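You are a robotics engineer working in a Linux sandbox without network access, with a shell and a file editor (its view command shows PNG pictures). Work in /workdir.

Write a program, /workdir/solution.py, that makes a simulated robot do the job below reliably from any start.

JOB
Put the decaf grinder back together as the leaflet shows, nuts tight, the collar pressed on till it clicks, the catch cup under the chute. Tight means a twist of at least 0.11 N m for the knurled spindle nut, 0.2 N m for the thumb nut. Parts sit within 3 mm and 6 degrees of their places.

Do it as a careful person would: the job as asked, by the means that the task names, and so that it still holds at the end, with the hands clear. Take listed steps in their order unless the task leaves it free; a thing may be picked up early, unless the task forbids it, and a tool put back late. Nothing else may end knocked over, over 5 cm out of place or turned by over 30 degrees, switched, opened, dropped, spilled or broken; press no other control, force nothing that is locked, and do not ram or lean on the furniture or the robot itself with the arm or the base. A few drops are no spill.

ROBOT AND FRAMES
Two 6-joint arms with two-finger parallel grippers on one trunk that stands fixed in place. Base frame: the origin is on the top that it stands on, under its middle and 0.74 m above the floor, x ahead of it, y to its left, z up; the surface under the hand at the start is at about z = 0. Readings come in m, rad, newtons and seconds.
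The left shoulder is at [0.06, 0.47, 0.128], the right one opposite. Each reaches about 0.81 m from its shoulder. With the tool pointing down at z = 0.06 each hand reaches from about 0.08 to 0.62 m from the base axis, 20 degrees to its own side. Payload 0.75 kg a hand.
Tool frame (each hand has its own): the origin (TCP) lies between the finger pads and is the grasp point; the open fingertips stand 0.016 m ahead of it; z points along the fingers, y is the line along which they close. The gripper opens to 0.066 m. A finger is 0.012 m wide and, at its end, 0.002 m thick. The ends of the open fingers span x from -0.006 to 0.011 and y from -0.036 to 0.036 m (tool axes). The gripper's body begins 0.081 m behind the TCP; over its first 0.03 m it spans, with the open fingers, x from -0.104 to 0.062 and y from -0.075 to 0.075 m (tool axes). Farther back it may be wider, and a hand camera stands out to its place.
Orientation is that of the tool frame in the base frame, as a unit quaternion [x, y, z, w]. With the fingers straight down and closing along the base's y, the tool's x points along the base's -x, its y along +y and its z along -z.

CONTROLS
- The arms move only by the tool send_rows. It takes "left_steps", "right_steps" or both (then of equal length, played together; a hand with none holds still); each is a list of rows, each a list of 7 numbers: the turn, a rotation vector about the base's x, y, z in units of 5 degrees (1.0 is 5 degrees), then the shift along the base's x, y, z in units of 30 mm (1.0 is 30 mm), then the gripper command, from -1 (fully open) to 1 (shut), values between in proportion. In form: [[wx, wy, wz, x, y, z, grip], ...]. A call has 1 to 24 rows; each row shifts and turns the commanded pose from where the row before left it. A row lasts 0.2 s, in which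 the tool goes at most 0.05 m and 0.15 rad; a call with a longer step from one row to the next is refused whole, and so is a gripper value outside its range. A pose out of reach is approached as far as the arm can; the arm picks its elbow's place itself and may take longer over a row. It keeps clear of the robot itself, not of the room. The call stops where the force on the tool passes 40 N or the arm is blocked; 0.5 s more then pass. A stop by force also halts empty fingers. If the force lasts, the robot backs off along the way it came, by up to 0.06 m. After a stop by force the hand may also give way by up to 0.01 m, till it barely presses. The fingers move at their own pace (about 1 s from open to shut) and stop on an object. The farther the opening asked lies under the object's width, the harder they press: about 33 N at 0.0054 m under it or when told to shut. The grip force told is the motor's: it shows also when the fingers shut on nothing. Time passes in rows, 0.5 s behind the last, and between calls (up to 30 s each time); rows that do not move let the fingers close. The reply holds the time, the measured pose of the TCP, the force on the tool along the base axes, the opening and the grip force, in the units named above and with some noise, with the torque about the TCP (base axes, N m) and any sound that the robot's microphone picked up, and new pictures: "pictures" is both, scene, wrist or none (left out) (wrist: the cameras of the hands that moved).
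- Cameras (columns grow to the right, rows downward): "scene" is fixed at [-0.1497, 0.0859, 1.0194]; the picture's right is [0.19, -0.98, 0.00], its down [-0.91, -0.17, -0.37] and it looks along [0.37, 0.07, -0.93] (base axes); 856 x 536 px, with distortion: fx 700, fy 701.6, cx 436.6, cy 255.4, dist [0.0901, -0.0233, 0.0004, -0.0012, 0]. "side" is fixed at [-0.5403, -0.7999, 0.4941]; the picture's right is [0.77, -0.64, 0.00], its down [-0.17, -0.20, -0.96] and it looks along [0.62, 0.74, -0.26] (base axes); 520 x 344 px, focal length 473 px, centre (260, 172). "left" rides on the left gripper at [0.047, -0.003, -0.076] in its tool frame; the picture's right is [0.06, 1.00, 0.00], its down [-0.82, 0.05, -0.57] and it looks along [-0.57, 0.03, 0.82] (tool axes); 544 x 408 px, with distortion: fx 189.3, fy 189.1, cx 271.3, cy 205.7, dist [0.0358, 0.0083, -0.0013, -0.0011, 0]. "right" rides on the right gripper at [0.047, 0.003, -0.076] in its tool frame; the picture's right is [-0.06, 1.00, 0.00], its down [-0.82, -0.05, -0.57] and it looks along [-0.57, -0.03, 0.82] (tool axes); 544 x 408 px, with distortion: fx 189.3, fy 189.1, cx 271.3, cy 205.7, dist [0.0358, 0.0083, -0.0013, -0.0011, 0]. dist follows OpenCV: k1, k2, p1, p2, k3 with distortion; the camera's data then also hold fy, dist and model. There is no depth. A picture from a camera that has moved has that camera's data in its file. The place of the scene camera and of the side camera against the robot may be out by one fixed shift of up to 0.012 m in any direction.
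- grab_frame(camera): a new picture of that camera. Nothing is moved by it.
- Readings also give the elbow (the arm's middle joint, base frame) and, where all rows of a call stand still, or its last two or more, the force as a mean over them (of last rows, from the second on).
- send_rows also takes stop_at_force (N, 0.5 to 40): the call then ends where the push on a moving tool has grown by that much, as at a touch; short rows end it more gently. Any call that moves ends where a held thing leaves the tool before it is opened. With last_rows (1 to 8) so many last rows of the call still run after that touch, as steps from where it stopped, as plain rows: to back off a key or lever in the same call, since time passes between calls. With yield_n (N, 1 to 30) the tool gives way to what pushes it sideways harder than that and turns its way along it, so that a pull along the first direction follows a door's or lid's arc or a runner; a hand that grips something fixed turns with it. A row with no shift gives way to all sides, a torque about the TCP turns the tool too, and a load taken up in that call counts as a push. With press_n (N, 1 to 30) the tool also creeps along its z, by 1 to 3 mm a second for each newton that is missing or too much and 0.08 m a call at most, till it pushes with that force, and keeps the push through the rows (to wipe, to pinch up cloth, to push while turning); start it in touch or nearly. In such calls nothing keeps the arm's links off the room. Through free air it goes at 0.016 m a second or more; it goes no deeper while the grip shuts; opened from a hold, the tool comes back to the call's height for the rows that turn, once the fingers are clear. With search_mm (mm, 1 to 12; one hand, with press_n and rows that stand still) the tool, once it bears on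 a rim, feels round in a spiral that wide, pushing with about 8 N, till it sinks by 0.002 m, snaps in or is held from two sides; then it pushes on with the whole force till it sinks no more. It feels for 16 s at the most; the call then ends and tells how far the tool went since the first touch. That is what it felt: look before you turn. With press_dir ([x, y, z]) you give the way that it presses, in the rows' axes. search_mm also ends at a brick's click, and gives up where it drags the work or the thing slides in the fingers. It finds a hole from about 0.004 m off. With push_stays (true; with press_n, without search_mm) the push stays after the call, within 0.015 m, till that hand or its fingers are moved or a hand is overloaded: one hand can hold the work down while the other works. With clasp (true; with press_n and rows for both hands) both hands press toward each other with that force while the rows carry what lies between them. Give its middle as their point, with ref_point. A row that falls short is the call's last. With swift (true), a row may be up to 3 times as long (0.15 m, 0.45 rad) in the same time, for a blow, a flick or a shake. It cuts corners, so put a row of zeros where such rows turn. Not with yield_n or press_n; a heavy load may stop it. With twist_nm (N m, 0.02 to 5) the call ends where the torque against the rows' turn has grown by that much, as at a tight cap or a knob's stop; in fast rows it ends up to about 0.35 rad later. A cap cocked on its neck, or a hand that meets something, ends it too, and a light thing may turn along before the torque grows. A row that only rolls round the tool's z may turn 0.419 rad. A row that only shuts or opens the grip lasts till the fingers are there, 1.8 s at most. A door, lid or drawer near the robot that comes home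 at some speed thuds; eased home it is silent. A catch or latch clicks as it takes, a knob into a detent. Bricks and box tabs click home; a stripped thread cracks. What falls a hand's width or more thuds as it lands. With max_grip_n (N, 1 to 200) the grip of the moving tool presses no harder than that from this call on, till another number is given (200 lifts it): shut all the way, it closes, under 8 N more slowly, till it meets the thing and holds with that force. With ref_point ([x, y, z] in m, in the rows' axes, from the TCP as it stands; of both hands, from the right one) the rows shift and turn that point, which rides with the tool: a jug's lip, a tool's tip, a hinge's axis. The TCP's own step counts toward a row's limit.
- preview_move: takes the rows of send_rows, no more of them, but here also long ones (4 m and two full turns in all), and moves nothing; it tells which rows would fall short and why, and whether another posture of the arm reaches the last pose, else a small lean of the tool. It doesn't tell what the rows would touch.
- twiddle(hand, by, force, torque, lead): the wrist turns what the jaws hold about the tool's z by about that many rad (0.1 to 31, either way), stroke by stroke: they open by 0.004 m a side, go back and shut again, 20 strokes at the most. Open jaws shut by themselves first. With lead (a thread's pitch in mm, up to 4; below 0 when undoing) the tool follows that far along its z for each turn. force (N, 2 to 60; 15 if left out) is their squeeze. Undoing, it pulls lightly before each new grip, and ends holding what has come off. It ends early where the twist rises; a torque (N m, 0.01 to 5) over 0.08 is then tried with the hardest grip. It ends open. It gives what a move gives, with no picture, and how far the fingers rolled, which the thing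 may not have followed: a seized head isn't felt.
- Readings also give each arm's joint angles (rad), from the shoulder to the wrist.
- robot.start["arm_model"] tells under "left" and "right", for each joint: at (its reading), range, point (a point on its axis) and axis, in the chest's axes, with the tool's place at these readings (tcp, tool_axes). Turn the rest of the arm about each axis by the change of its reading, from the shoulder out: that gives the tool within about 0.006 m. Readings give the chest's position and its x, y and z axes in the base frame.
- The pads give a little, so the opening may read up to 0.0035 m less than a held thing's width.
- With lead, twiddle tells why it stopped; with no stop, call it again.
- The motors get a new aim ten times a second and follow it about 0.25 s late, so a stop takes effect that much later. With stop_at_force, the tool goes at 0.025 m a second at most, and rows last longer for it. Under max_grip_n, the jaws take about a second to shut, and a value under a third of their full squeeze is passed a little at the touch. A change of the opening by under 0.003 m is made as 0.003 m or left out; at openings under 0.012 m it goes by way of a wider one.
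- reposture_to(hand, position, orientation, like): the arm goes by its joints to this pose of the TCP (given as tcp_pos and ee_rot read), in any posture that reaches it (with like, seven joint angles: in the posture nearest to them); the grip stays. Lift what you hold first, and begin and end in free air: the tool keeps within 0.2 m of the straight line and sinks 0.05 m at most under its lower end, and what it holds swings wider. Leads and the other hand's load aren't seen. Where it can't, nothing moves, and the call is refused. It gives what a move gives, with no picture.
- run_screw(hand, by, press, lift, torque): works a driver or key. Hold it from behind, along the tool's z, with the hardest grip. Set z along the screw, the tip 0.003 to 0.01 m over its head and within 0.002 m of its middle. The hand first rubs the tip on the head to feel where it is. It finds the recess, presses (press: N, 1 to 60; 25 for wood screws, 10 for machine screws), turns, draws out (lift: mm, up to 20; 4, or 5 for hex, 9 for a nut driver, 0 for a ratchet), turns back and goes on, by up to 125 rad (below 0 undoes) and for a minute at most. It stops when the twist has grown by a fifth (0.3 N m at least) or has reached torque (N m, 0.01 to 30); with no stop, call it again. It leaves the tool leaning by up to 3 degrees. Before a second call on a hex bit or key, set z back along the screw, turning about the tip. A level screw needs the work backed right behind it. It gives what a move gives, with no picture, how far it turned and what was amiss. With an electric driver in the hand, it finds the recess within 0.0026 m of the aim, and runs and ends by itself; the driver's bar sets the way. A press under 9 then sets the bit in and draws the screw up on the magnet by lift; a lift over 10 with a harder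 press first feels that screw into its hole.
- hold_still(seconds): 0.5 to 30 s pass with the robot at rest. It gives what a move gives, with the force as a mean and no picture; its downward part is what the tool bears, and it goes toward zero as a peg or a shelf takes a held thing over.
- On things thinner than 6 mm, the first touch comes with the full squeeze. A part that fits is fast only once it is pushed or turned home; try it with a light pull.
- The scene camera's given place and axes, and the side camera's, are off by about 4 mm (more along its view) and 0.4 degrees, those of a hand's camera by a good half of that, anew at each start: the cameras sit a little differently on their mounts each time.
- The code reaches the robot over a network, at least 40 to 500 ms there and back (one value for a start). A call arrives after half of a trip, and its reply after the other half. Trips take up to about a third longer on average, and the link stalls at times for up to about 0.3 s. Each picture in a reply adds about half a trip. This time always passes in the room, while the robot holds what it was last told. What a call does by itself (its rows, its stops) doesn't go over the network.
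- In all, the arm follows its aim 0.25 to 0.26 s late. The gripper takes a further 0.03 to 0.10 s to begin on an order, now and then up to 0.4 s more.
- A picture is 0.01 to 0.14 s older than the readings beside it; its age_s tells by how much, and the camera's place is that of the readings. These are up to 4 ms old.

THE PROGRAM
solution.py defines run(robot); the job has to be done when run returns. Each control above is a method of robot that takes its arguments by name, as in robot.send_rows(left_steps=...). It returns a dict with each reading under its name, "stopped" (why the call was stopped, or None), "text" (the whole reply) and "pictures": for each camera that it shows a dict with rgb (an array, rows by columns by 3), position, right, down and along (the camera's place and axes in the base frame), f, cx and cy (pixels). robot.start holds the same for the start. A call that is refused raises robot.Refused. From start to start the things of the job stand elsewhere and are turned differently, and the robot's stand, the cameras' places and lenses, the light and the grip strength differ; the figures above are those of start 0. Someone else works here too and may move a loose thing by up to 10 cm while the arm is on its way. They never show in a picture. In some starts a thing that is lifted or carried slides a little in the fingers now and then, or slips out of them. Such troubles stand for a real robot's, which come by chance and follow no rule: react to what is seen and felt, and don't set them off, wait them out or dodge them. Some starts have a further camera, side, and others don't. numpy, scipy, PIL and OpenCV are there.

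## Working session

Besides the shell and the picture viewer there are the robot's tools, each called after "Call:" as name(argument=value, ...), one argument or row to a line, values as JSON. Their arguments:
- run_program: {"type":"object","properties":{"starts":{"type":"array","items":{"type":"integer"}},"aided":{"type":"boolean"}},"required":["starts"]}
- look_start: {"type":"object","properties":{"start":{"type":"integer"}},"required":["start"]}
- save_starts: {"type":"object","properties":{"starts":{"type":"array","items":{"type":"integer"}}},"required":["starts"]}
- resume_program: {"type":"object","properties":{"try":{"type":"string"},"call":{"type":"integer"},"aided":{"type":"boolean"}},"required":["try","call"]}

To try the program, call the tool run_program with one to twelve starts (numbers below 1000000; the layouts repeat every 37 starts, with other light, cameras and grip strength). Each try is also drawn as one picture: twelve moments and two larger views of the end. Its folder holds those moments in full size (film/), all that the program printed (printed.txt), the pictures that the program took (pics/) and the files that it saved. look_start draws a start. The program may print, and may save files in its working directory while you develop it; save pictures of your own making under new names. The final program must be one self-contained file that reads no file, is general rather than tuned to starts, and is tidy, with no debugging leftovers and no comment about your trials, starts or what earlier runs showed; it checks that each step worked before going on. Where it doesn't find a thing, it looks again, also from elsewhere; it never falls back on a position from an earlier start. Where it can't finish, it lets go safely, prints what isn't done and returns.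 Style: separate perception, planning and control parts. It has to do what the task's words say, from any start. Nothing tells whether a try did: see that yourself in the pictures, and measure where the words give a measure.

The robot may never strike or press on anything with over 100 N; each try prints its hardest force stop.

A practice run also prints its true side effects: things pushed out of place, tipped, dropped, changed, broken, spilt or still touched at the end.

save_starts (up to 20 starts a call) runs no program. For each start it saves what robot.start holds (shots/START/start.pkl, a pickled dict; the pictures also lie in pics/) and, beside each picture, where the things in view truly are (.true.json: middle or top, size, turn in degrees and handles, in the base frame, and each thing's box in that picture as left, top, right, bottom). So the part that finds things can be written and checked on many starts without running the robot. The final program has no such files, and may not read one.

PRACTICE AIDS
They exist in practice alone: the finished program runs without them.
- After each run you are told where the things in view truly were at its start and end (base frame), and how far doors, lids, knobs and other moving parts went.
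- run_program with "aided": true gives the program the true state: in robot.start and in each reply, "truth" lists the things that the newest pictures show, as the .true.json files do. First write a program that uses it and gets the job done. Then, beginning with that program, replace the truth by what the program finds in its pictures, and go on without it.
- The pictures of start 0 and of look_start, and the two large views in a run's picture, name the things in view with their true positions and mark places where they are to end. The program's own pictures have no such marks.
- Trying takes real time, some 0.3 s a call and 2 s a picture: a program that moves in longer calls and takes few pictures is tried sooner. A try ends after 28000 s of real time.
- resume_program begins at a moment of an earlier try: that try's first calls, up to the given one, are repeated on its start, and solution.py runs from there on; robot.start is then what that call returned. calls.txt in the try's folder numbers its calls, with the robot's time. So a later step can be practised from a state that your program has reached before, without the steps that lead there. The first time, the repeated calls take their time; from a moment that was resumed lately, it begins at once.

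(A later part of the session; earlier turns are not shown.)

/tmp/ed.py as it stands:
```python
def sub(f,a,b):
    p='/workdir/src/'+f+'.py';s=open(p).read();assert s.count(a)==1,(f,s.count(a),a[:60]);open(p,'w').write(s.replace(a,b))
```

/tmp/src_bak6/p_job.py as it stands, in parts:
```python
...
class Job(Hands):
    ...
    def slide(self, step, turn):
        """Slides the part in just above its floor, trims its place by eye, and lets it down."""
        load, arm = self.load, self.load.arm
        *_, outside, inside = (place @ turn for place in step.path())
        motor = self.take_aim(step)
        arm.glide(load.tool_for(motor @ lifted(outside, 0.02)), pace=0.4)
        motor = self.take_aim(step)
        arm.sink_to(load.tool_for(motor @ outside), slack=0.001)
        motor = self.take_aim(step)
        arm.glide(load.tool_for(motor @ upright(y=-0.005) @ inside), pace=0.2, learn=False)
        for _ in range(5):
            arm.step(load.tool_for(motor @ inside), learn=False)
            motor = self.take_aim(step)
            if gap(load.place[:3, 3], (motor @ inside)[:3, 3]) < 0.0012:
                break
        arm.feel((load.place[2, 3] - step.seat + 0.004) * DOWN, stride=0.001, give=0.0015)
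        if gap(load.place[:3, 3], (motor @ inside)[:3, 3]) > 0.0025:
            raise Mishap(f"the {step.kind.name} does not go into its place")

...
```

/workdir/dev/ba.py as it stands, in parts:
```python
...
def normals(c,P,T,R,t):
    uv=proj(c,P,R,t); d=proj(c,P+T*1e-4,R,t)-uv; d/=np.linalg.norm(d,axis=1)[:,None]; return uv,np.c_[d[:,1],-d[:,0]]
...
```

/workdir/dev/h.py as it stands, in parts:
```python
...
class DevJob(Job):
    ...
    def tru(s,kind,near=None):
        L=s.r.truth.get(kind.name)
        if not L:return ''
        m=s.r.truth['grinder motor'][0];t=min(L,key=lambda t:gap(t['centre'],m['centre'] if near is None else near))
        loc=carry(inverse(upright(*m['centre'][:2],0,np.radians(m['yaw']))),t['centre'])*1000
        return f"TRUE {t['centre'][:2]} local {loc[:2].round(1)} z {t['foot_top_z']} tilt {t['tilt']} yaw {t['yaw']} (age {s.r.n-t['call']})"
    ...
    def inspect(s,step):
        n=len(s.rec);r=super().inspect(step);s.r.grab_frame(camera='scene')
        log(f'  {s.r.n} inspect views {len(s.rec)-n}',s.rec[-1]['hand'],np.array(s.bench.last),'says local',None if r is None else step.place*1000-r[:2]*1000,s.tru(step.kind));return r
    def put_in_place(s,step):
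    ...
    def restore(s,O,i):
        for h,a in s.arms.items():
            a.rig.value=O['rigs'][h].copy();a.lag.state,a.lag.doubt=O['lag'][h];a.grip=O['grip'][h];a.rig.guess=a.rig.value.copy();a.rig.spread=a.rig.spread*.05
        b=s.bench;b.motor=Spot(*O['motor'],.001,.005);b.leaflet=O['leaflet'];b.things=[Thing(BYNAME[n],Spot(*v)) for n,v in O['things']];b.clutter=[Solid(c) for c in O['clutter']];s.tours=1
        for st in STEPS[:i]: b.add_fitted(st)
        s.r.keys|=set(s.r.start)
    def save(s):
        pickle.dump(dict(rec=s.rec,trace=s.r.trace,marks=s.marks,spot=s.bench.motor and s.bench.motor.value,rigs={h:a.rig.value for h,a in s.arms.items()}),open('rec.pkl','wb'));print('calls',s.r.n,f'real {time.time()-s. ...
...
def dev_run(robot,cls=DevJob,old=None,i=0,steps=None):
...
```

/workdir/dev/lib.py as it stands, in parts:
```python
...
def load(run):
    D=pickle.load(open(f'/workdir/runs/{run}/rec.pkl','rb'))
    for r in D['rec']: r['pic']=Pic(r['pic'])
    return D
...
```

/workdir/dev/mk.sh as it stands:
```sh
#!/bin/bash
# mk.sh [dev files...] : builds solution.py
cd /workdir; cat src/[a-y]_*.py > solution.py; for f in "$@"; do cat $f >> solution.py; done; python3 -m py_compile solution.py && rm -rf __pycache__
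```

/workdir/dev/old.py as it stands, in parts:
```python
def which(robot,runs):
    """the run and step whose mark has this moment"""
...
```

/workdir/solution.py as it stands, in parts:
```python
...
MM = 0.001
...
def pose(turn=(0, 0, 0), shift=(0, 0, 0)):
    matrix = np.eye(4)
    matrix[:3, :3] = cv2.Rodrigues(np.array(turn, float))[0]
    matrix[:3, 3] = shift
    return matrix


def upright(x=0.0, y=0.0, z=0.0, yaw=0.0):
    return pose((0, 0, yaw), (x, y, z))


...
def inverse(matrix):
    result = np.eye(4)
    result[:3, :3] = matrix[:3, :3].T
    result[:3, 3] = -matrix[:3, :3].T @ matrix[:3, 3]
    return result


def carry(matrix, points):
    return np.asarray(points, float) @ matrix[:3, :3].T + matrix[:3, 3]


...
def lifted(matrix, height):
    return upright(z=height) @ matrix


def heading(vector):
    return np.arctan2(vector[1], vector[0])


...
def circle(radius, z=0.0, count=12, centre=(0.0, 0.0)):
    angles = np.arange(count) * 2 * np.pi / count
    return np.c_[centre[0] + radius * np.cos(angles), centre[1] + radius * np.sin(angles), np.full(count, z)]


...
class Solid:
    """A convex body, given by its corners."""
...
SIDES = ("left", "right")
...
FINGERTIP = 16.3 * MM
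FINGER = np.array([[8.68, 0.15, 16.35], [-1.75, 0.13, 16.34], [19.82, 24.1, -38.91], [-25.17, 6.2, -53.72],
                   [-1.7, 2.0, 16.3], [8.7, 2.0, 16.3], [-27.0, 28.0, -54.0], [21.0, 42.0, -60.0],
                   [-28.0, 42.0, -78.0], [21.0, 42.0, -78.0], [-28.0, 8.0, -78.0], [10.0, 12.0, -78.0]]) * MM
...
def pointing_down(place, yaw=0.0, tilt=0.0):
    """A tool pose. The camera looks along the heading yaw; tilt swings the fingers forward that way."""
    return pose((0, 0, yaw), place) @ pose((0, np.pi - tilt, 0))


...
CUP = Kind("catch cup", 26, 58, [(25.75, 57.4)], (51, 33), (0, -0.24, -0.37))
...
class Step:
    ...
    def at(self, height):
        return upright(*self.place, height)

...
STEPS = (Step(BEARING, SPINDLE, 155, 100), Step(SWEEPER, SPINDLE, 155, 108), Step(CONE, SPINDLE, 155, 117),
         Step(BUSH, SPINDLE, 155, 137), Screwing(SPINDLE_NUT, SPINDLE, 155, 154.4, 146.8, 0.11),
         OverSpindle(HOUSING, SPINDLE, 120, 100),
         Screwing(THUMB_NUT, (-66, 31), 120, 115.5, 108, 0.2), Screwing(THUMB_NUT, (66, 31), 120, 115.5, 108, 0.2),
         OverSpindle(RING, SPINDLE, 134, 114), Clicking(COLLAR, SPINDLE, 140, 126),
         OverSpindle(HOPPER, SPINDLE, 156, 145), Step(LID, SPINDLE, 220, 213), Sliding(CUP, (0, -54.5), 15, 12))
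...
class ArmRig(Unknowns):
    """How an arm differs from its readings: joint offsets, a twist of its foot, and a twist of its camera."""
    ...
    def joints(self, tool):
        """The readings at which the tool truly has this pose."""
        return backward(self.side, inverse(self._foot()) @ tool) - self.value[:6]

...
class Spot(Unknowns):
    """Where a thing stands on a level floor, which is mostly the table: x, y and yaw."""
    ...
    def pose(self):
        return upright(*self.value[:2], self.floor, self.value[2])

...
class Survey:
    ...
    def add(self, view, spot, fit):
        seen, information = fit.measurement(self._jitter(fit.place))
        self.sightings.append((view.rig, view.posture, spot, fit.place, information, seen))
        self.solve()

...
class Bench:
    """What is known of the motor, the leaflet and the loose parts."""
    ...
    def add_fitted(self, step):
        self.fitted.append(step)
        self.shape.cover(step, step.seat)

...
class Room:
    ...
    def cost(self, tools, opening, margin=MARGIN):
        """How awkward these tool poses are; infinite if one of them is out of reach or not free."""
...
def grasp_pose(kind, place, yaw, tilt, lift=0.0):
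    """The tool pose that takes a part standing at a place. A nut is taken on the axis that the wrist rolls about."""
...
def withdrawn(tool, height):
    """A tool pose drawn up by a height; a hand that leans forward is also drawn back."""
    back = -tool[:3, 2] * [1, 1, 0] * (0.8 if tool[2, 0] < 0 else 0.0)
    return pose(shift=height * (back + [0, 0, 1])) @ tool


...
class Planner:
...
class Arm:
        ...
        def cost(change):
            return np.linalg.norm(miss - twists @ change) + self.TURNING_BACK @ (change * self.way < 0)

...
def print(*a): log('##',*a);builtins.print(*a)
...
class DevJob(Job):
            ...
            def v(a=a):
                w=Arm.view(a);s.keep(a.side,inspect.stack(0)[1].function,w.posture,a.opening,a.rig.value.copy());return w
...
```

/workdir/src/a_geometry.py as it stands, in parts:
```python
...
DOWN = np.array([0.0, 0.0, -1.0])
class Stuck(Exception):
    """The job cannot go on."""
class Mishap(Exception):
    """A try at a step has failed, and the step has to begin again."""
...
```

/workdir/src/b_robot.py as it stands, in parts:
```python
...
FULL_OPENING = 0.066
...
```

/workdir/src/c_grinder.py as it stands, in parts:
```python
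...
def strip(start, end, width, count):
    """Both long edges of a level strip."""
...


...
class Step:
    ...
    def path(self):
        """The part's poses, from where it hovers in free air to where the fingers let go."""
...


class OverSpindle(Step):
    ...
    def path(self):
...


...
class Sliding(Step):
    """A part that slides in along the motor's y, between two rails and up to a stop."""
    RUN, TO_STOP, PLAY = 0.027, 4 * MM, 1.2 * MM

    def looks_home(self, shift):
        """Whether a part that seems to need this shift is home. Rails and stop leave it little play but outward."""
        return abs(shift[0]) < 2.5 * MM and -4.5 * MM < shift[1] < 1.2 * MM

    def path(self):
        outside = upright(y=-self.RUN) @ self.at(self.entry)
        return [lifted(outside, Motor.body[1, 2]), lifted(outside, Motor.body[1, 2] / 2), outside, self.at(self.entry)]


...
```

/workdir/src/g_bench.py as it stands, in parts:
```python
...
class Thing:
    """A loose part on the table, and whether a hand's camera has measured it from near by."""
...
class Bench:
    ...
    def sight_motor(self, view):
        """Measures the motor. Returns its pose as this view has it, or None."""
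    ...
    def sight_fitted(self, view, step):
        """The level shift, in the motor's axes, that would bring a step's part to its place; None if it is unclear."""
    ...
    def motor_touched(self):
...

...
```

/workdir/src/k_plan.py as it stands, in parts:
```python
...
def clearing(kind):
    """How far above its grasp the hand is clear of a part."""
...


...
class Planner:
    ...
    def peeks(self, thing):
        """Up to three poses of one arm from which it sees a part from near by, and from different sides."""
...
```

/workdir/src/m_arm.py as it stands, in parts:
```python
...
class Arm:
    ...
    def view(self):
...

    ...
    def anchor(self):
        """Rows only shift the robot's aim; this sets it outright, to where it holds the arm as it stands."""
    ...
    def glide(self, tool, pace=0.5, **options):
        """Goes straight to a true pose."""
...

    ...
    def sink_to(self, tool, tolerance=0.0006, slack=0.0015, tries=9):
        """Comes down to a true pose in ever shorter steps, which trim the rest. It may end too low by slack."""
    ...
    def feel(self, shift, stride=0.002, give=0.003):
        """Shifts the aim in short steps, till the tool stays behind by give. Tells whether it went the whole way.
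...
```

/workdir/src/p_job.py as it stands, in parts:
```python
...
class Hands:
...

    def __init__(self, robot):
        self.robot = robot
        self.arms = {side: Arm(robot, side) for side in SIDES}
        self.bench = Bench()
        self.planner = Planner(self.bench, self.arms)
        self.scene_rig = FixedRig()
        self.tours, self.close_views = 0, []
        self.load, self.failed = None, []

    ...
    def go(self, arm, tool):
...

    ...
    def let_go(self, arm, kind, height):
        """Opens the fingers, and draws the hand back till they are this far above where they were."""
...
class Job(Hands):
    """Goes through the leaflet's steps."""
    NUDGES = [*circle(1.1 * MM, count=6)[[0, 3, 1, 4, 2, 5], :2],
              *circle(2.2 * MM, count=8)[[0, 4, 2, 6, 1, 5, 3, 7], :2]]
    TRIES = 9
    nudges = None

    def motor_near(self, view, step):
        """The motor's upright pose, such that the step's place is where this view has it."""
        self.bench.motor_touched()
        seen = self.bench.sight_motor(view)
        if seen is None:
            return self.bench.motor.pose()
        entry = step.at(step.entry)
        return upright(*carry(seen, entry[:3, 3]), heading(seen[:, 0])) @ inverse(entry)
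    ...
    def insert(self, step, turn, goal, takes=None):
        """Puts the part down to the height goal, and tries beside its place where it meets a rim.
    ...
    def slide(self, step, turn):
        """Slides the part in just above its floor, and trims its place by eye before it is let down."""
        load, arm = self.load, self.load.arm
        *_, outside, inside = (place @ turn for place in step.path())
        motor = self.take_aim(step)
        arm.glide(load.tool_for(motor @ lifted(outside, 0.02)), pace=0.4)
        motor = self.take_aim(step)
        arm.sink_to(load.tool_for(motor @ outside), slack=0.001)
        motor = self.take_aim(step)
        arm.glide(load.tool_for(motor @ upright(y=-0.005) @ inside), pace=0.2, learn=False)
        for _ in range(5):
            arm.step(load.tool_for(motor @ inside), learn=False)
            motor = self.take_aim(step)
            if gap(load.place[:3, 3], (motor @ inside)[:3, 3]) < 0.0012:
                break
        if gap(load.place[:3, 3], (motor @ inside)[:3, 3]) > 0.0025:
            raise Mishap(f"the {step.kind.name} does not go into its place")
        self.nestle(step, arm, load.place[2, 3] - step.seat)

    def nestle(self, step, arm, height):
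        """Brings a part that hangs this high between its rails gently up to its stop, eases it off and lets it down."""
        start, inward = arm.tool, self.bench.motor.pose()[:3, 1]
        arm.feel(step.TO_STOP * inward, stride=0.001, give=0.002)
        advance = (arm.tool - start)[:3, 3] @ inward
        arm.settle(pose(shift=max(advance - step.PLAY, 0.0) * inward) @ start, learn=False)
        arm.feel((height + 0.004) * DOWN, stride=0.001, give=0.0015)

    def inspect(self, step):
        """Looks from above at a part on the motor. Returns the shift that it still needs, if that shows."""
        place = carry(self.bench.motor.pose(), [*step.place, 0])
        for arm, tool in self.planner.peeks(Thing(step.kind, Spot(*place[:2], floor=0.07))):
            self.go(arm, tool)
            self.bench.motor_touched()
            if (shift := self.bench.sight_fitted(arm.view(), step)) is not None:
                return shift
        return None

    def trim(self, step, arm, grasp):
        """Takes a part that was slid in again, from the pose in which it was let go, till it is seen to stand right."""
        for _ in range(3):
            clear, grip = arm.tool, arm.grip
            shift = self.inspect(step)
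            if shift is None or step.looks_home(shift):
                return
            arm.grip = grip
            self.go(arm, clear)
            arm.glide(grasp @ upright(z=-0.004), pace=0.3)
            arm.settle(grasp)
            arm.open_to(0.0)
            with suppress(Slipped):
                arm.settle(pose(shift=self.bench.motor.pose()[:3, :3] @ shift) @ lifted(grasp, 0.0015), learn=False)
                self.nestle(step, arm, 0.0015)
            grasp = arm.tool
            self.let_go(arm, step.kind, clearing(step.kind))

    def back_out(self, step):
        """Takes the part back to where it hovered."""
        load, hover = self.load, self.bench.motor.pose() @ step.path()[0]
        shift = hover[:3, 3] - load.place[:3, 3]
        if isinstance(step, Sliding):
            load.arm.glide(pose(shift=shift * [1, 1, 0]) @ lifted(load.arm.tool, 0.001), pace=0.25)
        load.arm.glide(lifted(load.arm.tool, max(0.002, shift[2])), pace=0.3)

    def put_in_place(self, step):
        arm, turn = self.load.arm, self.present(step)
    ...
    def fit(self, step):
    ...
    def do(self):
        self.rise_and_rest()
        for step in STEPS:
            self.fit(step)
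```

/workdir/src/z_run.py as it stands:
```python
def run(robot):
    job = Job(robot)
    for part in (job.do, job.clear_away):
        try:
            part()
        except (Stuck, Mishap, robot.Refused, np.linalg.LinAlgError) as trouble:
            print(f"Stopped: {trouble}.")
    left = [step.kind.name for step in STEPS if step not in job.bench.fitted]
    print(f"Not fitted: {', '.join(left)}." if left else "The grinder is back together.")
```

```bash
cd /workdir; cat src/g_bench.py; sed -n 1,136p src/a_geometry.py
```

```text
# ======================================================================================================================
# Perception: what stands on the bench
# ======================================================================================================================

CLEAR_FIT, SURE_FIT, GOOD_FIT, LIKELY_FIT, FAIR_FIT, FAINT_FIT = 0.77, 0.66, 0.46, 0.4, 0.35, 0.27


def shows_hollow(view, kind, place):
    """Whether a view shows a shaded wall inside the top of a standing part."""
    rings = np.array([circle(share * kind.radius, kind.height, 24) for share in (0.75, 1.5)])
    inside, around = sample(view.image, view.project(carry(inverse(view.camera) @ place, rings)))[..., 1]
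    return np.quantile(inside, 0.2) < 0.72 * np.median(around)


@dataclass(eq=False)
class Thing:
    """A loose part on the table, and whether a hand's camera has measured it from near by."""
    kind: Kind
    spot: Spot
    measured: bool = False


class Bench:
    """What is known of the motor, the leaflet and the loose parts."""

    def __init__(self):
        self.survey = Survey()
        self.shape = Motor()
        self.motor = self.leaflet = None
        self.things, self.missed, self.false_leads, self.clutter = [], [], [], []
        self.lost = {}
        self.fitted = self.shape.fitted

    def solids(self, without=None, clutter=True):
        placed = [(thing.kind.solids, thing.spot.pose()) for thing in self.things if thing is not without]
        if self.motor is not None:
            placed.append((self.shape.solids, self.motor.pose()))
            placed += [(step.kind.solids, self.motor.pose() @ step.at(step.seat)) for step in self.fitted]
        if self.leaflet is not None:
            placed.append(([Leaflet.solid], self.leaflet))
        return [solid.moved(place) for solids, place in placed for solid in solids] + (self.clutter if clutter else [])

    def _overhead(self, views):
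        return Overhead(views, [*self.solids(clutter=False), *PLINTHS, *TRUNK])

    def find_motor(self, view):
        """Looks for the motor anywhere in a view. Tells whether it is found beyond doubt."""
        for place in Overhead([view], [*PLINTHS, *TRUNK]).motor_places():
            spots = [Spot(*place, yaw, spread=0.015, yaw_spread=0.08) for yaw in np.arange(0, 2 * np.pi, np.pi / 12)]
            fit, _ = self.survey.best_of(view, self.shape, spots)
            self.last = fit.quality
            if fit.quality > SURE_FIT and fit.share > 0.4:
                seen = view.camera @ fit.place
                self.motor = Spot(*seen[:2, 3], heading(seen[:, 0]), spread=0.02, yaw_spread=0.1)
                return fit.quality > CLEAR_FIT
        return False

    def take_stock(self, views, kinds):
        """Finds these loose parts anew, and the first time also all else that stands in the way.

        Parts that have got lost may lie any way up and are left out. For each of them the leads are returned.
        """
        self.things = []
        if self.leaflet is None:
            self.leaflet = self._overhead(views).leaflet()
        overhead, missing = self._overhead(views), [kind for kind in kinds if kind not in self.lost]
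        peaks = [(*peak, kind) for kind in set(missing) for peak in overhead.peaks(overhead.standing(kind), 6)]
        for score, place, kind in sorted(peaks, key=lambda peak: -peak[0]):
            wanted = kind in missing and score > 0.17
            if wanted and all(solid.gap([*place, 0.002]) > kind.radius / 2 for solid in self.solids()):
                missing.remove(kind)
                self.things.append(Thing(kind, Spot(*place, overhead.housing_yaw(place) if kind is HOUSING else 0.0)))
                self.things[-1].score = score
        if not self.clutter:
            self.clutter = self._overhead(views).clutter()
        return {part: self._leads(overhead, part) for part in self.lost if part in kinds}

    def _leads(self, overhead, part):
        """Spots, the likeliest first, at which something unknown may be a lost part."""
        solids, last_seen = [*self.solids(), *PLINTHS, *TRUNK], self.lost[part]
        peaks = [(2 * score, place, 0.0) for score, place in overhead.peaks(overhead.standing(part), 3)]
        for floor in (0.0, Motor.plate[1, 2], Motor.body[1, 2]):
            blots = overhead.peaks(overhead.tinted(part, floor), 40)
            peaks += [(min(score, 0.6), place, floor) for score, place in blots]
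        leads = []
        for score, place, floor in peaks:
            local = carry(inverse(self.motor.pose()), [*place, floor - MM])
            borne = not floor or any(solid.gap(local) < 0 for solid in self.shape.solids)
            if borne and all(solid.gap([*place, floor + 0.008]) > 0.004 for solid in solids):
                distance = 0.0 if last_seen is None else gap(place, last_seen)
                letdowns = sum(gap(place, other) < 0.02 for other in self.false_leads)
                leads.append((score * 0.6 ** letdowns / (1 + (distance / 0.2) ** 2), Spot(*place, floor=floor)))
        spots = []
        for _, spot in sorted(leads, key=lambda lead: -lead[0]):
            if all(gap(spot.value, other.value) > part.radius + 0.005 for other in spots):
                spots.append(spot)
        return spots[:5]

    def identify(self, views, thing):
        """Finds out from close views how a part lies. Tells whether it is there.

        One that was laid on its side still points about the same way.
        """
        part, spot = thing.kind.part, thing.spot
        span = np.pi / 2 if np.sin(thing.kind.angle) > 0.5 else np.pi

        def spot_of(view, fit):
            place = view.camera @ fit.place
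            return Spot(*place[:2, 3], heading(place[:, 0]), 0.002, 0.04, spot.floor)

        def evidence(fit):
            return (fit.quality - FAIR_FIT) * fit.count

        options = []
        for view, form in product(views, forms(part)):
            guesses = [Spot(*spot.value[:2], spot.value[2] + turn, 0.004 + 0.2 * form.radius, 0.1, spot.floor)
                       for turn in (np.arange(-span, span, np.pi / 8) if form.period else [0.0])]
            for fit in sorted((self.survey.measure(view, form, guess) for guess in guesses), key=evidence)[-3:]:
                found = spot_of(view, fit)
                fits = [self.survey.measure(each, form, found) for each in views]
                options.append((sum(map(evidence, fits)), np.mean([each.quality for each in fits]), form, found))
        self.last = sorted(options, key=lambda option: -option[0])
        _, quality, form, found = max(options, key=lambda option: option[0], default=(0.0, 0.0, None, None))
        if quality < LIKELY_FIT:
            self.false_leads.append(spot.value)
            return False
        if part is CUP and form.period is None:
            form = part if any(shows_hollow(view, part, found.pose()) for view in views) else fallen(part, np.pi)
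        self.things.append(Thing(form if form.angle else part, found, measured=form.angle > 0))
        return True

    def sight_fingers(self, view, opening):
        """Tells the survey how a hand's camera sits over its fingers."""
        screens, view.screens = view.screens, []
        fit = self.survey.measure(view, Fingers(opening), None)
        view.screens = screens
        if fit.quality > GOOD_FIT:
            self.survey.add(view, None, fit)

    def sight_motor(self, view):
        """Measures the motor. Returns its pose as this view has it, or None."""
        fit = refit(view, self.shape, self.survey.measure(view, self.shape, self.motor))
        self.last = fit.quality, fit.share
        if fit.quality < GOOD_FIT or fit.share < 0.15:
            return None
        self.survey.add(view, self.motor, fit)
        return view.camera @ self.survey.measure(view, self.shape, self.motor).place

    def sight_fitted(self, view, step):
        """The level shift, in the motor's axes, that would bring a step's part to its place; None if it is unclear."""
        motor = self.sight_motor(view)
        if motor is None:
            return None
        seen = inverse(view.camera) @ motor
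        view.screens += [(block, seen) for block in Motor.blocks]
        doubt = np.diag(np.square([0.002, 0.002, 0.002, 0.003, 0.003, 0.0002]))
        fit = fit_shape(view, step.kind, seen @ step.at(step.seat), doubt)
        self.last = fit.quality, fit.share
        if fit.quality < GOOD_FIT or fit.share < 0.5:
            return None
        return (step.at(step.seat) - inverse(seen) @ fit.place)[:3, 3] * [1, 1, 0]

    def add_fitted(self, step):
        self.fitted.append(step)
        self.shape.cover(step, step.seat)

    def motor_touched(self):
        self.motor = Spot(*self.motor.value, spread=0.002, yaw_spread=0.015)

    def sight_thing(self, view, thing):
        """Measures a loose part from near by. Tells whether it is there.

        Faint edges will do where the part was missed before and the look round has found it again.
        """
        kind, (x, y, yaw) = thing.kind, thing.spot.value
        spots = [thing.spot]
        if not thing.measured:
            turns = np.arange(0, kind.period, 0.26) if kind is SWEEPER else [0.0]
            spots = [Spot(x, y, yaw + turn, 0.006, 0.08, thing.spot.floor) for turn in turns]
        fit, spot = self.survey.best_of(view, kind, spots)
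        fit = refit(view, kind, fit)
        faint = any(other.kind is kind and gap(other.spot.value, (x, y)) < 0.01 for other in self.missed)
        self.last = fit.quality
        if fit.quality < (FAINT_FIT if faint else FAIR_FIT if thing.measured else GOOD_FIT):
            self.missed.append(thing)
            if faint:
                self.lost[kind.part] = (x, y)
            return False
        self.survey.add(view, spot, fit)
        thing.spot, thing.measured = spot, True
        return True

    def sight_load(self, view, kind, held, proof):
        """The pose of a part in the fingers, and whether a fit as good as proof shows it to have left the pose held."""
        from_pinch = adjoint(inverse(held) @ pose(shift=carry(held, [0, 0, kind.pinch_height(kind.tip)])))
        firm, loose = (from_pinch @ np.diag(np.square(spread)) @ from_pinch.T for spread in (
            [0.004, 0.008, 0.04, 0.0005, 0.0003, 0.0005], [0.005, 0.1, 0.06, 0.0025, 0.0004, 0.004]))
        guess = inverse(view.rig.mount()) @ held
        near, far = fit_shape(view, kind, guess, firm), fit_shape(view, kind, guess, loose)
        shift = np.sqrt(np.mean(np.square(Outline(view, kind, guess).outward_motion @ twist_between(guess, far.place))))
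        self.last = near.quality, far.quality, shift, twist_between(guess, far.place)
        pivot = np.hypot(*twist_between(guess, far.place)[:2])
        gain = far.quality - near.quality
        if far.quality > proof and (shift > 2.5 and gain > 0.08 or pivot > 0.12 and gain > 0.25):
            return view.rig.mount() @ far.place, True
        if near.quality < FAIR_FIT:
            return held, False
        from_top = adjoint(upright(z=kind.height))
        jitter = from_top @ np.diag(np.square([0.04, 0.04, 0.002, 0.0002, 0.0002, 0.0002])) @ from_top.T
        ray = near.place[:3, :3].T @ near.place[:3, 3] + [0, 0, kind.height]
        jitter[3:, 3:] += 0.015 ** 2 * np.outer(ray, ray)
        seen, information = near.measurement(jitter)
        miss = seen + twist_between(guess, near.place)
        return held @ twisted(np.linalg.solve(np.linalg.inv(firm) + information, information @ miss)), False
"""Put the decaf grinder back together as its leaflet shows.

The file has six parts: geometry, the models of robot and grinder, perception, planning, control, and the job.
Lengths are in metres and poses are 4 x 4 matrices. A twist is a turn (rotation vector) followed by a shift.
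"""
from contextlib import suppress
from copy import copy
from dataclasses import dataclass, replace
from functools import cache
from itertools import chain, cycle, islice, product

import cv2
import numpy as np
from scipy.linalg import block_diag
from scipy.spatial import ConvexHull
from scipy.spatial.transform import Rotation

MM = 0.001
DOWN = np.array([0.0, 0.0, -1.0])


class Stuck(Exception):
    """The job cannot go on."""


class Mishap(Exception):
    """A try at a step has failed, and the step has to begin again."""


class Slipped(Mishap):
    """A part has left the fingers."""


# ======================================================================================================================
# Geometry
# ======================================================================================================================

def pose(turn=(0, 0, 0), shift=(0, 0, 0)):
    matrix = np.eye(4)
    matrix[:3, :3] = cv2.Rodrigues(np.array(turn, float))[0]
    matrix[:3, 3] = shift
    return matrix


def upright(x=0.0, y=0.0, z=0.0, yaw=0.0):
    return pose((0, 0, yaw), (x, y, z))


def twisted(twist):
    return pose(twist[:3], twist[3:])


def inverse(matrix):
    result = np.eye(4)
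    result[:3, :3] = matrix[:3, :3].T
    result[:3, 3] = -matrix[:3, :3].T @ matrix[:3, 3]
    return result


def carry(matrix, points):
    return np.asarray(points, float) @ matrix[:3, :3].T + matrix[:3, 3]


def turn_of(rotation):
    return Rotation.from_matrix(rotation[:3, :3]).as_rotvec()


def twist_between(first, second):
    """The twist, in the axes of the first pose, that leads to the second."""
    step = inverse(first) @ second
    return np.r_[turn_of(step), step[:3, 3]]


def adjoint(matrix):
    """Maps small twists in the axes of a pose to twists in the axes of its parent."""
    result = np.zeros((6, 6))
    result[:3, :3] = result[3:, 3:] = matrix[:3, :3]
    result[3:, :3] = np.cross(matrix[:3, 3], matrix[:3, :3].T).T
    return result


def lifted(matrix, height):
    return upright(z=height) @ matrix


def heading(vector):
    return np.arctan2(vector[1], vector[0])


def wrapped(angle, period=2 * np.pi):
    return (angle + period / 2) % period - period / 2


def gap(first, second):
    """Distance between two places, seen from above."""
    return np.hypot(first[0] - second[0], first[1] - second[1])


def circle(radius, z=0.0, count=12, centre=(0.0, 0.0)):
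    angles = np.arange(count) * 2 * np.pi / count
    return np.c_[centre[0] + radius * np.cos(angles), centre[1] + radius * np.sin(angles), np.full(count, z)]


def corners(low, high):
    return np.array(list(product(*zip(low, high))), float)


class Solid:
    """A convex body, given by its corners."""

    def __init__(self, points, margin=0.0):
        self.points = np.asarray(points, float)
        planes = np.unique(ConvexHull(self.points).equations.round(7), axis=0)
        self.normals, self.offsets = planes[:, :3], planes[:, 3] - margin

    def moved(self, place):
        solid = copy(self)
        solid.points, solid.normals = carry(place, self.points), self.normals @ place[:3, :3].T
        solid.offsets = self.offsets - solid.normals @ place[:3, 3]
        return solid

    def gap(self, point):
        return (self.normals @ point + self.offsets).max()

    def hides(self, eye, points):
        """Which of the points the eye cannot see past this body."""
        start = self.normals @ eye + self.offsets
        slope = (points - eye) @ self.normals.T
        crossing = -start / np.where(np.abs(slope) < 1e-12, 1e-12, slope)
        enters = np.where(slope < 0, crossing, 0).max(axis=1)
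        leaves = np.where(slope >= 0, crossing, 1).min(axis=1)
        return enters < np.minimum(leaves, 1) - 1e-3


def cylinder(radius, height, margin=0.0):
    return Solid(np.r_[circle(1.02 * radius), circle(1.02 * radius, height)], margin)
```

```bash
cd /workdir; export OMP_NUM_THREADS=1 OPENBLAS_NUM_THREADS=1; cat > /tmp/shove0.py <<'EOF'
import sys,pickle,glob,numpy as np,types,time
exec(open('/workdir/solution.py').read().split('# ---- dev harness')[0])
np.set_printoptions(precision=2,suppress=True,linewidth=200)
def state(run):
    R=pickle.load(open(f'/workdir/runs/{run}/rec.pkl','rb'));O=pickle.loads(R['marks'][12][1])
    arms={}
    for h in SIDES:
        a=types.SimpleNamespace(side=h,rig=ArmRig(h));a.rig.value=O['rigs'][h].copy();arms[h]=a
    b=Bench();b.motor=Spot(*O['motor'],.001,.005);b.leaflet=O['leaflet'];b.clutter=[Solid(c) for c in O['clutter']]
    for st in STEPS[:12]: b.add_fitted(st)
    return b,arms,Planner(b,arms)
step=STEPS[-1];SHUT=Solid(np.r_[FINGER,FINGER*[1,-1,1]])
WALL=np.concatenate([circle(25.75*MM,z,72) for z in np.arange(.012,.0581,.002)])
def straddle(b,arms,P):
    M=b.motor.pose();place=M@step.at(step.seat);out=[]
    for a in arms.values():
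        room=P.room(a)
        for turn,flip,tilt in product((-.6,-.4,-.2,0,.2,.4,.6),(1,-1),np.arange(-6,12)/10):
            yaw=heading(M[:,0])+turn+np.arccos(flip)
            tool=grasp_pose(CUP,place,yaw,tilt,.008)@upright(y=-flip*(.02575-.006))
            out.append((room.cost([tool,withdrawn(tool,.03)],.012)+3*abs(turn)+abs(tilt),a.side,turn,flip,tilt,a.rig.joints(tool)[2]))
    return min(out)
def shove(b,arms,P):
    M=b.motor.pose();place=M@step.at(step.seat);out=[];inward=M[:3,1];rooms=[P.room(a) for a in arms.values()]
    for yaw,tilt in product(P.YAWS,(-.6,-.3,0,.3,.6,.9)):
        tool=pointing_down(carry(place,[0,-.02575,.02]),yaw,tilt)@upright(x=-.0035,z=-FINGERTIP)
        for back in np.arange(.03,-.005,-.0005):
            t=pose(shift=-back*inward)@tool
            ins=(SHUT.normals@carry(inverse(t)@place,WALL).T+SHUT.offsets[:,None]).max(axis=0)<0
            if ins.any():break
        c=WALL[ins].mean(axis=0)
        for room in rooms:
            far=pose(shift=-.01*inward)@t
            out.append((room.cost([t,far,lifted(far,.05)],0.)+300*abs(c[0])+200*max(0,c[2]-.025)+abs(tilt),room.arm.side,round(yaw,2),tilt,round(back*1e3,1),(c*1000).round().tolist(),room.arm.rig.joints(t)[2].round(2)))
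    return min(out)
if __name__=='__main__':
  seen=set()
  for f in sorted(glob.glob('/workdir/runs/0[345]*/rec.pkl'),reverse=True):
    run=f.split('/')[-2];lay=int(run.split('start')[1])%37
    if lay in seen: continue
    try: S=state(run)
    except Exception as e: continue
    seen.add(lay);s=straddle(*S);v=shove(*S)
    print(run,lay,'straddle %.1f'%s[0],s[1][0],*np.round(s[2:],2),'| shove %.1f'%v[0],*v[1:])
EOF
timeout 550 python3 /tmp/shove0.py
```

```text
049_start73 36 straddle 3.3 l -0.4 -1.0 0.7 1.09 | shove 9.8 left 1.57 -0.3 21.5 [4.0, -25.0, 58.0] 1.09
049_start53 16 straddle 3.6 l 0.4 1.0 0.6 2.16 | shove 4.1 left -1.05 0.9 3.5 [-3.0, -26.0, 30.0] 2.39
049_start47 10 straddle 3.4 l -0.4 -1.0 0.7 1.51 | shove 7.4 left -1.57 0 20.5 [1.0, -26.0, 58.0] 1.17
049_start44 7 straddle 3.6 l -0.2 -1.0 0.6 1.27 | shove 10.3 left 1.83 -0.3 23.5 [6.0, -25.0, 58.0] 1.19
045_start49 12 straddle 3.4 l -0.4 -1.0 0.7 1.89 | shove 7.6 left -1.57 0 20.5 [1.0, -26.0, 58.0] 1.75
043_start33 33 straddle 3.4 l 0.4 1.0 0.7 1.76 | shove 0.6 left -1.83 -0.3 4.5 [0.0, -26.0, 24.0] 1.16
043_start32 32 straddle 3.4 l 0.4 1.0 0.7 1.51 | shove 0.7 left 1.57 -0.3 4.5 [-0.0, -26.0, 24.0] 2.03
043_start31 31 straddle 3.2 r 0.4 1.0 0.7 1.02 | shove 0.8 right 1.31 0.6 4.0 [-0.0, -26.0, 24.0] 1.29
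043_start30 30 straddle 3.2 r 0.4 1.0 0.7 1.11 | shove 0.9 right 1.57 0.6 4.0 [-0.0, -26.0, 24.0] 1.2
043_start15 15 straddle 3.3 l -0.4 -1.0 0.7 1.46 | shove 6.1 left -1.57 0.9 4.5 [7.0, -25.0, 35.0] 1.63
043_start139 28 straddle 2.8 r -0.4 -1.0 0.7 1.19 | shove 0.8 left -3.14 -0.3 4.5 [-0.0, -26.0, 24.0] 1.98
043_start136 25 straddle 3.4 l -0.4 -1.0 0.7 1.87 | shove 0.8 left -3.14 -0.3 4.5 [-0.0, -26.0, 24.0] 2.3
043_start134 23 straddle 2.9 r -0.4 -1.0 0.8 1.05 | shove 0.8 left -3.14 -0.3 4.5 [0.0, -26.0, 24.0] 1.99
043_start131 20 straddle 3.4 l -0.4 -1.0 0.7 1.69 | shove 0.7 left -3.14 -0.3 4.5 [-0.0, -26.0, 24.0] 2.13
042_start34 34 straddle 2.9 r -0.4 -1.0 0.7 1.16 | shove 0.8 left -3.14 -0.3 4.5 [-0.0, -26.0, 24.0] 2.01
035_start140 29 straddle 3.4 l -0.4 -1.0 0.7 1.81 | shove 0.8 left -3.14 -0.3 4.5 [-0.0, -26.0, 24.0] 2.22
035_start137 26 straddle 2.9 r -0.4 -1.0 0.7 1.0 | shove 0.7 left -3.14 -0.3 4.5 [-0.0, -26.0, 24.0] 2.19
035_start135 24 straddle 3.3 r -0.2 -1.0 0.8 0.95 | shove 0.9 left 2.88 -0.3 4.5 [0.0, -26.0, 24.0] 2.12
035_start133 22 straddle 3.3 r 0.4 1.0 0.7 1.33 | shove 0.8 right -1.57 -0.3 4.5 [0.0, -26.0, 24.0] 1.3
035_start132 21 straddle 3.3 l -0.4 -1.0 0.7 1.55 | shove 0.8 left -3.14 -0.3 4.5 [-0.0, -26.0, 24.0] 2.07
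035_start130 19 straddle 3.3 r -0.4 -1.0 0.9 0.97 | shove 0.7 left -3.14 -0.3 4.5 [-0.0, -26.0, 24.0] 2.26
035_start129 18 straddle 3.0 r -0.4 -1.0 0.7 1.36 | shove 0.7 left -3.14 -0.3 4.5 [-0.0, -26.0, 24.0] 1.99
035_start125 14 straddle 2.8 r -0.4 -1.0 0.7 1.02 | shove 0.7 left -3.14 -0.3 4.5 [-0.0, -26.0, 23.0] 2.0
033_start50 13 straddle 3.1 r -0.4 -1.0 0.6 1.41 | shove 0.7 left -3.14 -0.3 4.5 [-0.0, -26.0, 24.0] 1.71
031_start9 9 straddle 3.3 r 0.4 1.0 0.7 1.33 | shove 0.8 right 1.31 0.6 4.0 [-0.0, -26.0, 24.0] 1.61
031_start27 27 straddle 3.3 l -0.4 -1.0 0.7 1.4 | shove 9.2 left -1.83 0.3 18.0 [4.0, -25.0, 58.0] 1.38
031_start11 11 straddle 3.3 l 0.4 -1.0 -0.5 1.68 | shove 0.8 left 1.31 -0.3 4.5 [0.0, -26.0, 24.0] 2.09
030_start8 8 straddle 3.1 r -0.2 -1.0 0.8 0.97 | shove 0.9 left -3.14 -0.3 4.5 [1.0, -26.0, 25.0] 2.25
030_start6 6 straddle 3.0 r -0.4 -1.0 0.8 0.99 | shove 0.8 left -3.14 -0.3 4.5 [-0.0, -26.0, 24.0] 2.07
030_start5 5 straddle 3.2 r -0.4 -1.0 0.8 0.95 | shove 0.8 left -3.14 -0.3 4.5 [0.0, -26.0, 24.0] 2.09
030_start4 4 straddle 3.3 r -0.2 -1.0 0.8 0.96 | shove 0.9 left 2.88 -0.3 4.5 [0.0, -26.0, 24.0] 2.17
030_start3 3 straddle 2.9 r -0.4 -1.0 0.8 1.04 | shove 0.8 left -3.14 -0.3 4.5 [0.0, -26.0, 24.0] 2.09
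030_start2 2 straddle 2.9 r -0.4 -1.0 0.7 1.08 | shove 0.8 left -3.14 -0.3 4.5 [0.0, -26.0, 24.0] 2.09
030_start1 1 straddle 3.4 l -0.4 -1.0 0.7 1.69 | shove 0.8 left -3.14 -0.3 4.5 [0.0, -26.0, 24.0] 2.13
030_start0 0 straddle 2.9 r -0.4 -1.0 0.7 1.03 | shove 0.8 left -3.14 -0.3 4.5 [-0.0, -26.0, 24.0] 2.16
```

```bash
cd /workdir; rm -rf /tmp/src_bak8; cp -r src /tmp/src_bak8; cat > /tmp/e2.py <<'EOF'
import sys; sys.path.insert(0,'/tmp')
from ed import sub
sub('g_bench','''            placed += [(step.kind.solids, self.motor.pose() @ step.at(step.seat)) for step in self.fitted]
''','''            placed += [(step.kind.solids, self.motor.pose() @ step.at(step.seat))
                       for step in self.fitted if step is not without]
''')
sub('k_plan','''    def parkings(self''','''    def straddle(self, step):
        """The arm, and its tool's pose in the frame of a cup on the motor, that best straddle the cup's outer wall."""
        place, options = self.bench.motor.pose() @ step.at(step.seat), []
        for arm in self.arms.values():
            room = self.room(arm, step)
            for turn, side, tilt in product(np.arange(-2, 3) / 5, (1, -1), np.arange(-6, 8) / 10):
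                centred = grasp_pose(step.kind, np.eye(4), turn + np.arccos(side), tilt, 0.006)
                tool = centred @ upright(y=-side * (step.kind.rims[0, 0] - step.SLOT / 2))
                cost = room.cost([place @ tool, place @ lifted(tool, clearing(step.kind))], step.SLOT)
                options.append((cost + 4 * abs(turn) + abs(tilt), arm, tool))
        cost, arm, tool = min(options, key=lambda option: option[0])
        if cost == np.inf:
            raise Mishap(f"no hand can get at the {step.kind.name}")
        return arm, tool

    def parkings(self''')
sub('c_grinder','''    RUN, TO_STOP, PLAY = 0.027, 4 * MM, 1.2 * MM''','''    RUN, TO_STOP, PLAY, SLOT = 0.027, 4 * MM, 1.2 * MM, 12 * MM''')
EOF
python3 /tmp/e2.py; cat > dev/x_shove.py <<'EOF'
def run(robot):
    R=pickle.load(open('/workdir/runs/049_start44/rec.pkl','rb'));O=pickle.loads(R['marks'][12][1]);O['rigs']=R['rigs'];O['motor']=R['spot'];O['things']=[];O['grip']={'left':-.7,'right':-1.}
    st=robot.send_rows(left_steps=[[0]*6+[O['grip']['left']]],right_steps=[[0]*6+[O['grip']['right']]],pictures='both')
    j=DevJob(robot,st);j.restore(O,13);step=STEPS[-1];j.now='catch cup'
    def tr(tag):
        j.r.grab_frame(camera='scene');a=j.arms['left'];print(tag,j.tru(CUP),'motor',j.r.truth['grinder motor'][0]['centre'],'tool',(inverse(j.bench.motor.pose())@a.tool)[:3,3]*1000,a.force,a.opening)
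    try:
        for a in j.arms.values(): a.anchor()
        shift=j.inspect(step);print('shift',shift*1000)
        arm,tool=j.planner.straddle(step);print(arm.side,tool)
        def at(y,z=0): return j.bench.motor.pose()@step.at(step.seat)@upright(y=y,z=z)@tool
        arm.grip=1-2*step.SLOT/FULL_OPENING
        back=-shift[1]-.004
        j.go(arm,at(back,clearing(CUP)));j.bench.motor_touched();j.bench.sight_motor(arm.view());tr('above')
        arm.sink_to(at(back,.022),.0015,.003);tr('rim')
        arm.sink_to(at(back),.001,.002);tr('down');arm.view()
        for y in np.arange(back+.002,.0016,.0015):
            arm.step(at(y),learn=False);tr(f'y {y*1000:.1f}')
        arm.view();arm.step(at(-.003),learn=False);tr('back')
        arm.glide(lifted(arm.tool,clearing(CUP)));tr('up')
        print('shift',j.inspect(step)*1000);tr('end')
    except Exception: print(traceback.format_exc()[-600:])
    j.save()
EOF
dev/mk.sh dev/h.py dev/x_shove.py; tail -5 runs/049_start44/calls.txt
```

```text
1159 2066.2 s send_rows
1160 2067.3 s reposture_to
1161 2068.5 s send_rows
1162 2070.8 s send_rows
1163 2075.9 s send_rows
```

Call:
resume_program(
  try="049_start44",
  call=1163,
  aided=true,
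)

```text
start 44: the program ran to its end; ended at 2125 s after 36 calls; force stops 0; side effects: none; picture: runs/050_start44/film.png
truly, at the start (base frame, m): grinder motor middle [0.414, 0.125, 0.078], turned 89.0 degrees; brass bearing middle [0.414, 0.447, 0.004], turned -179.0 degrees; sweeper middle [0.264, 0.463, 0.005], turned -148.0 degrees; cone burr middle [0.371, 0.333, 0.01], turned 141.0 degrees; red bush middle [0.058, 0.192, 0.005], turned 15.0 degrees; burr housing middle [0.149, 0.095, 0.017], turned -21.0 degrees; ring burr middle [0.532, -0.049, 0.014], turned -58.0 degrees; bean hopper middle [0.351, -0.266, 0.038], turned 80.0 degrees; knobbed lid middle [0.502, -0.143, 0.014], turned 3.0 degrees; catch cup middle [0.4, -0.152, 0.029], turned -64.0 degrees; knurled spindle nut middle [0.229, 0.559, 0.006], turned 93.0 degrees; thumb nut middle [0.2, 0.01, 0.007], turned 84.0 degrees; thumb nut middle [0.218, -0.085, 0.007], turned -90.0 degrees; grind collar middle [0.302, -0.112, 0.015], turned 1.0 degrees; grinder leaflet middle [0.63, 0.261, 0.133], turned -90.0 degrees; tap handle middle [0.335, -0.48, 0.07], turned 90.0 degrees
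truly, at the end (base frame, m): grinder motor middle [0.412, 0.126, 0.078], turned 90.0 degrees; brass bearing middle [0.381, 0.126, 0.104], turned 135.0 degrees; sweeper middle [0.381, 0.126, 0.112], turned 135.0 degrees; cone burr middle [0.381, 0.126, 0.127], turned 127.0 degrees; red bush middle [0.381, 0.126, 0.141], turned 61.0 degrees; burr housing middle [0.381, 0.127, 0.117], turned 89.0 degrees; ring burr middle [0.381, 0.126, 0.128], turned 32.0 degrees; bean hopper middle [0.381, 0.126, 0.183], turned 155.0 degrees; knobbed lid middle [0.381, 0.126, 0.227], turned 63.0 degrees; catch cup middle [0.466, 0.127, 0.041], turned -64.0 degrees; thumb nut middle [0.38, 0.06, 0.115], turned -136.0 degrees; thumb nut middle [0.381, 0.192, 0.115], turned 64.0 degrees; grind collar middle [0.381, 0.127, 0.141], turned 31.0 degrees; grinder leaflet middle [0.63, 0.261, 0.133], turned -90.0 degrees; tap handle middle [0.275, -0.48, 0.07], turned 90.0 degrees; tap handle middle [0.335, -0.48, 0.07], turned 90.0 degrees
shift [-0.54  2.73  0.  ]
left [[ 0.81 -0.2  -0.55 -0.  ]
 [-0.16 -0.98  0.11 -0.02]
 [-0.56  0.   -0.83  0.06]
 [ 0.    0.    0.    1.  ]]
above TRUE [0.47, 0.126] local [  0. -58.] z [0.012, 0.07] tilt 0 yaw -63.0 (age 0) motor [0.412, 0.126, 0.078] tool [ -0.86 -81.62 102.56] [ 3.  -2.1  3.1] 0.0124
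rim TRUE [0.47, 0.126] local [  0. -58.] z [0.012, 0.07] tilt 0 yaw -63.0 (age 0) motor [0.412, 0.126, 0.078] tool [ -2.78 -80.65  93.15] [ 2.6 -0.9  4.9] 0.0124
down TRUE [0.471, 0.126] local [  0. -59.] z [0.012, 0.07] tilt 0 yaw -64.0 (age 0) motor [0.412, 0.126, 0.078] tool [ -1.76 -80.49  68.6 ] [-0.3  0.6  3.9] 0.0124
y -4.7 TRUE [0.469, 0.127] local [  1. -57.] z [0.012, 0.07] tilt 0 yaw -64.0 (age 0) motor [0.412, 0.126, 0.078] tool [ -1.71 -77.61  66.65] [-4.4  2.3  1.8] 0.0124
y -3.2 TRUE [0.47, 0.127] local [  1. -58.] z [0.012, 0.07] tilt 0 yaw -65.0 (age 0) motor [0.412, 0.126, 0.078] tool [ -2.59 -77.5   69.8 ] [15.7 -7.3 -1.7] 0.0124
y -1.7 TRUE [0.469, 0.127] local [  1. -57.] z [0.012, 0.07] tilt 0 yaw -65.0 (age 0) motor [0.412, 0.126, 0.078] tool [ -2.3  -75.69  69.79] [16.3 -8.5 -1.8] 0.0124
y -0.2 TRUE [0.466, 0.127] local [  1. -54.] z [0.012, 0.07] tilt 0 yaw -64.0 (age 0) motor [0.412, 0.126, 0.078] tool [ -1.03 -73.67  69.28] [14.8 -7.6 -1.8] 0.0124
y 1.3 TRUE [0.466, 0.127] local [  1. -54.] z [0.012, 0.07] tilt 0 yaw -64.0 (age 0) motor [0.412, 0.126, 0.078] tool [ -0.83 -73.37  69.37] [14.3 -7.4 -1.9] 0.0124
back TRUE [0.466, 0.127] local [  1. -54.] z [0.012, 0.07] tilt 0 yaw -64.0 (age 0) motor [0.412, 0.126, 0.078] tool [ -1.48 -76.58  69.53] [12.4 -6.4 -2.4] 0.0124
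up TRUE [0.466, 0.127] local [  1. -54.] z [0.012, 0.07] tilt 0 yaw -64.0 (age 0) motor [0.412, 0.126, 0.078] tool [ -0.77 -77.39 107.64] [ 0.6 -1.4 -6.1] 0.0124
shift [-1.85 -2.06  0.  ]
end TRUE [0.466, 0.127] local [  1. -54.] z [0.012, 0.07] tilt 0 yaw -64.0 (age 0) motor [0.412, 0.126, 0.078] tool [ 47.55 -53.92 217.61] [-12.    8.5  -4.5] 0.0124
calls 35 real 74s
```

```bash
cd /workdir; cat > /tmp/e3.py <<'EOF'
import sys,re; sys.path.insert(0,'/tmp')
from ed import sub
s=open('/workdir/src/p_job.py').read()
a=s.index('    def inspect(self, step):');b=s.index('    def back_out(self, step):')
s=s[:a]+'''    def inspect(self, step):
        """Looks from above at a part that was slid in. Returns by how much it is seen to be short of its place."""
        place = carry(self.bench.motor.pose(), [*step.place, 0])
        for arm, tool in self.planner.peeks(Thing(step.kind, Spot(*place[:2], floor=0.07))):
            self.go(arm, tool)
            self.bench.motor_touched()
            if (shift := self.bench.sight_fitted(arm.view(), step)) is not None:
                return shift[1]
        return 0.0

    def shove(self, step, short, beyond):
        """Pushes a cup by its outer wall, from short of its place to that place or a little beyond."""
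        arm, straddle = self.planner.straddle(step)
        motor, outside, clear = self.bench.motor.pose(), -short - 0.004, clearing(step.kind)

        def tool_at(inward, height=0.0):
            return motor @ step.at(step.seat + height) @ upright(y=inward) @ straddle

        arm.grip = 1 - 2 * step.SLOT / FULL_OPENING
        self.go(arm, tool_at(outside, clear))
        motor = self.motor_near(arm.view(), step)
        arm.sink_to(tool_at(outside, clear - 0.015), tolerance=0.0015, slack=0.003)
        if arm.sink_to(tool_at(outside), tolerance=0.001, slack=0.002) < 0.004:
            for inward in [*np.arange(outside + 0.002, beyond, 0.0015), beyond, -0.003]:
                arm.step(tool_at(inward), learn=False)
        arm.glide(lifted(arm.tool, clear))

    def trim(self, step):
        """Pushes a part that was slid in farther, for as long as it is seen to be short of its place."""
        shoves = 0
        while (short := self.inspect(step)) > step.SHORT:
            if shoves == 3:
                raise Stuck(f"the {step.kind.name} stays {short / MM:.1f} mm short of its place")
            self.shove(step, short, shoves * MM)
            shoves += 1

'''+s[b:]
open('/workdir/src/p_job.py','w').write(s)
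sub('p_job','''        grasp = arm.tool
        self.let_go(arm, step.kind, clearing(step.kind))
        self.bench.add_fitted(step)
        if isinstance(step, Sliding):
            with suppress(Mishap):
                self.trim(step, arm, grasp)
''','''        self.let_go(arm, step.kind, clearing(step.kind))
        self.bench.add_fitted(step)
        if isinstance(step, Sliding):
            with suppress(Mishap):
                self.trim(step)
''')
sub('p_job','''        self.nestle(step, arm, load.place[2, 3] - step.seat)

    def nestle(self, step, arm, height):
        """Brings a part that hangs this high between its rails gently up to its stop, eases it off and lets it down."""
        start, inward = arm.tool, self.bench.motor.pose()[:3, 1]
''','''        self.nestle(step)

    def nestle(self, step):
        """Brings the part that hangs between its rails gently up to its stop, eases it off and lets it down."""
        load, arm = self.load, self.load.arm
        start, inward = arm.tool, self.bench.motor.pose()[:3, 1]
''')
sub('p_job','''        arm.feel((height + 0.004) * DOWN, stride=0.001, give=0.0015)''','''        arm.feel((load.place[2, 3] - step.seat + 0.004) * DOWN, stride=0.001, give=0.0015)''')
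sub('p_job','''    nudges = None
''','''
    def __init__(self, robot):
        super().__init__(robot)
        self.to_do, self.nudges = list(STEPS), None
''')
sub('p_job','''        for step in STEPS:
            self.fit(step)''','''        while self.to_do:
            self.fit(self.to_do[0])
            self.to_do.pop(0)''')
sub('z_run','''    left = [step.kind.name for step in STEPS if step not in job.bench.fitted]
    print(f"Not fitted: {', '.join(left)}." if left else "The grinder is back together.")''','''    left = ", ".join(step.kind.name for step in job.to_do)
    print(f"Not in place: {left}." if left else "The grinder is back together.")''')
sub('c_grinder','''    """A part that slides in along the motor's y, between two rails and up to a stop."""
    RUN, TO_STOP, PLAY, SLOT = 0.027, 4 * MM, 1.2 * MM, 12 * MM

    def looks_home(self, shift):
        """Whether a part that seems to need this shift is home. Rails and stop leave it little play but outward."""
        return abs(shift[0]) < 2.5 * MM and -4.5 * MM < shift[1] < 1.2 * MM
''','''    """A cup that slides in along the motor's y, between two rails and nearly up to a stop."""
    # How far it is slid, how much farther the stop is felt for, and how far from the stop it is left.
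    RUN, TO_STOP, PLAY = 27 * MM, 4 * MM, 1.2 * MM
    # If it looks short of its place by more than this, it is pushed on, with the fingers this far apart.
    SHORT, SLOT = 0.5 * MM, 12 * MM
''')
EOF
python3 /tmp/e3.py; awk 'length>120 {print FILENAME": "FNR}' src/*.py; sed -i "s/'says local',None if r is None else step.place\*1000-r\[:2\]\*1000/'says y',round((step.place[1]-r)*1000,1)/" dev/h.py; grep -n "says y" dev/h.py | cut -c1-80
cat > dev/x_cup.py <<'EOF'
def run(robot):
    import os
    name=open('/workdir/dev/which.txt').read().strip()
    dev_run(robot,old=name,i=12)
EOF
python3 - <<'EOF'
import pickle
for s in (44,47,73,53):
    print(s,pickle.load(open(f'/workdir/runs/049_start{s}/rec.pkl','rb'))['marks'][12][0])
EOF
echo 049_start44 > dev/which.txt; sed -i 's#^    name=open.*#    name="049_start44"#' dev/x_cup.py; dev/mk.sh dev/h.py dev/x_cup.py
```

```text
86:        log(f'  {s.r.n} inspect views {len(s.rec)-n}',s.rec[-1]['hand'],np.ar
44 1023
47 827
73 1010
53 768
```

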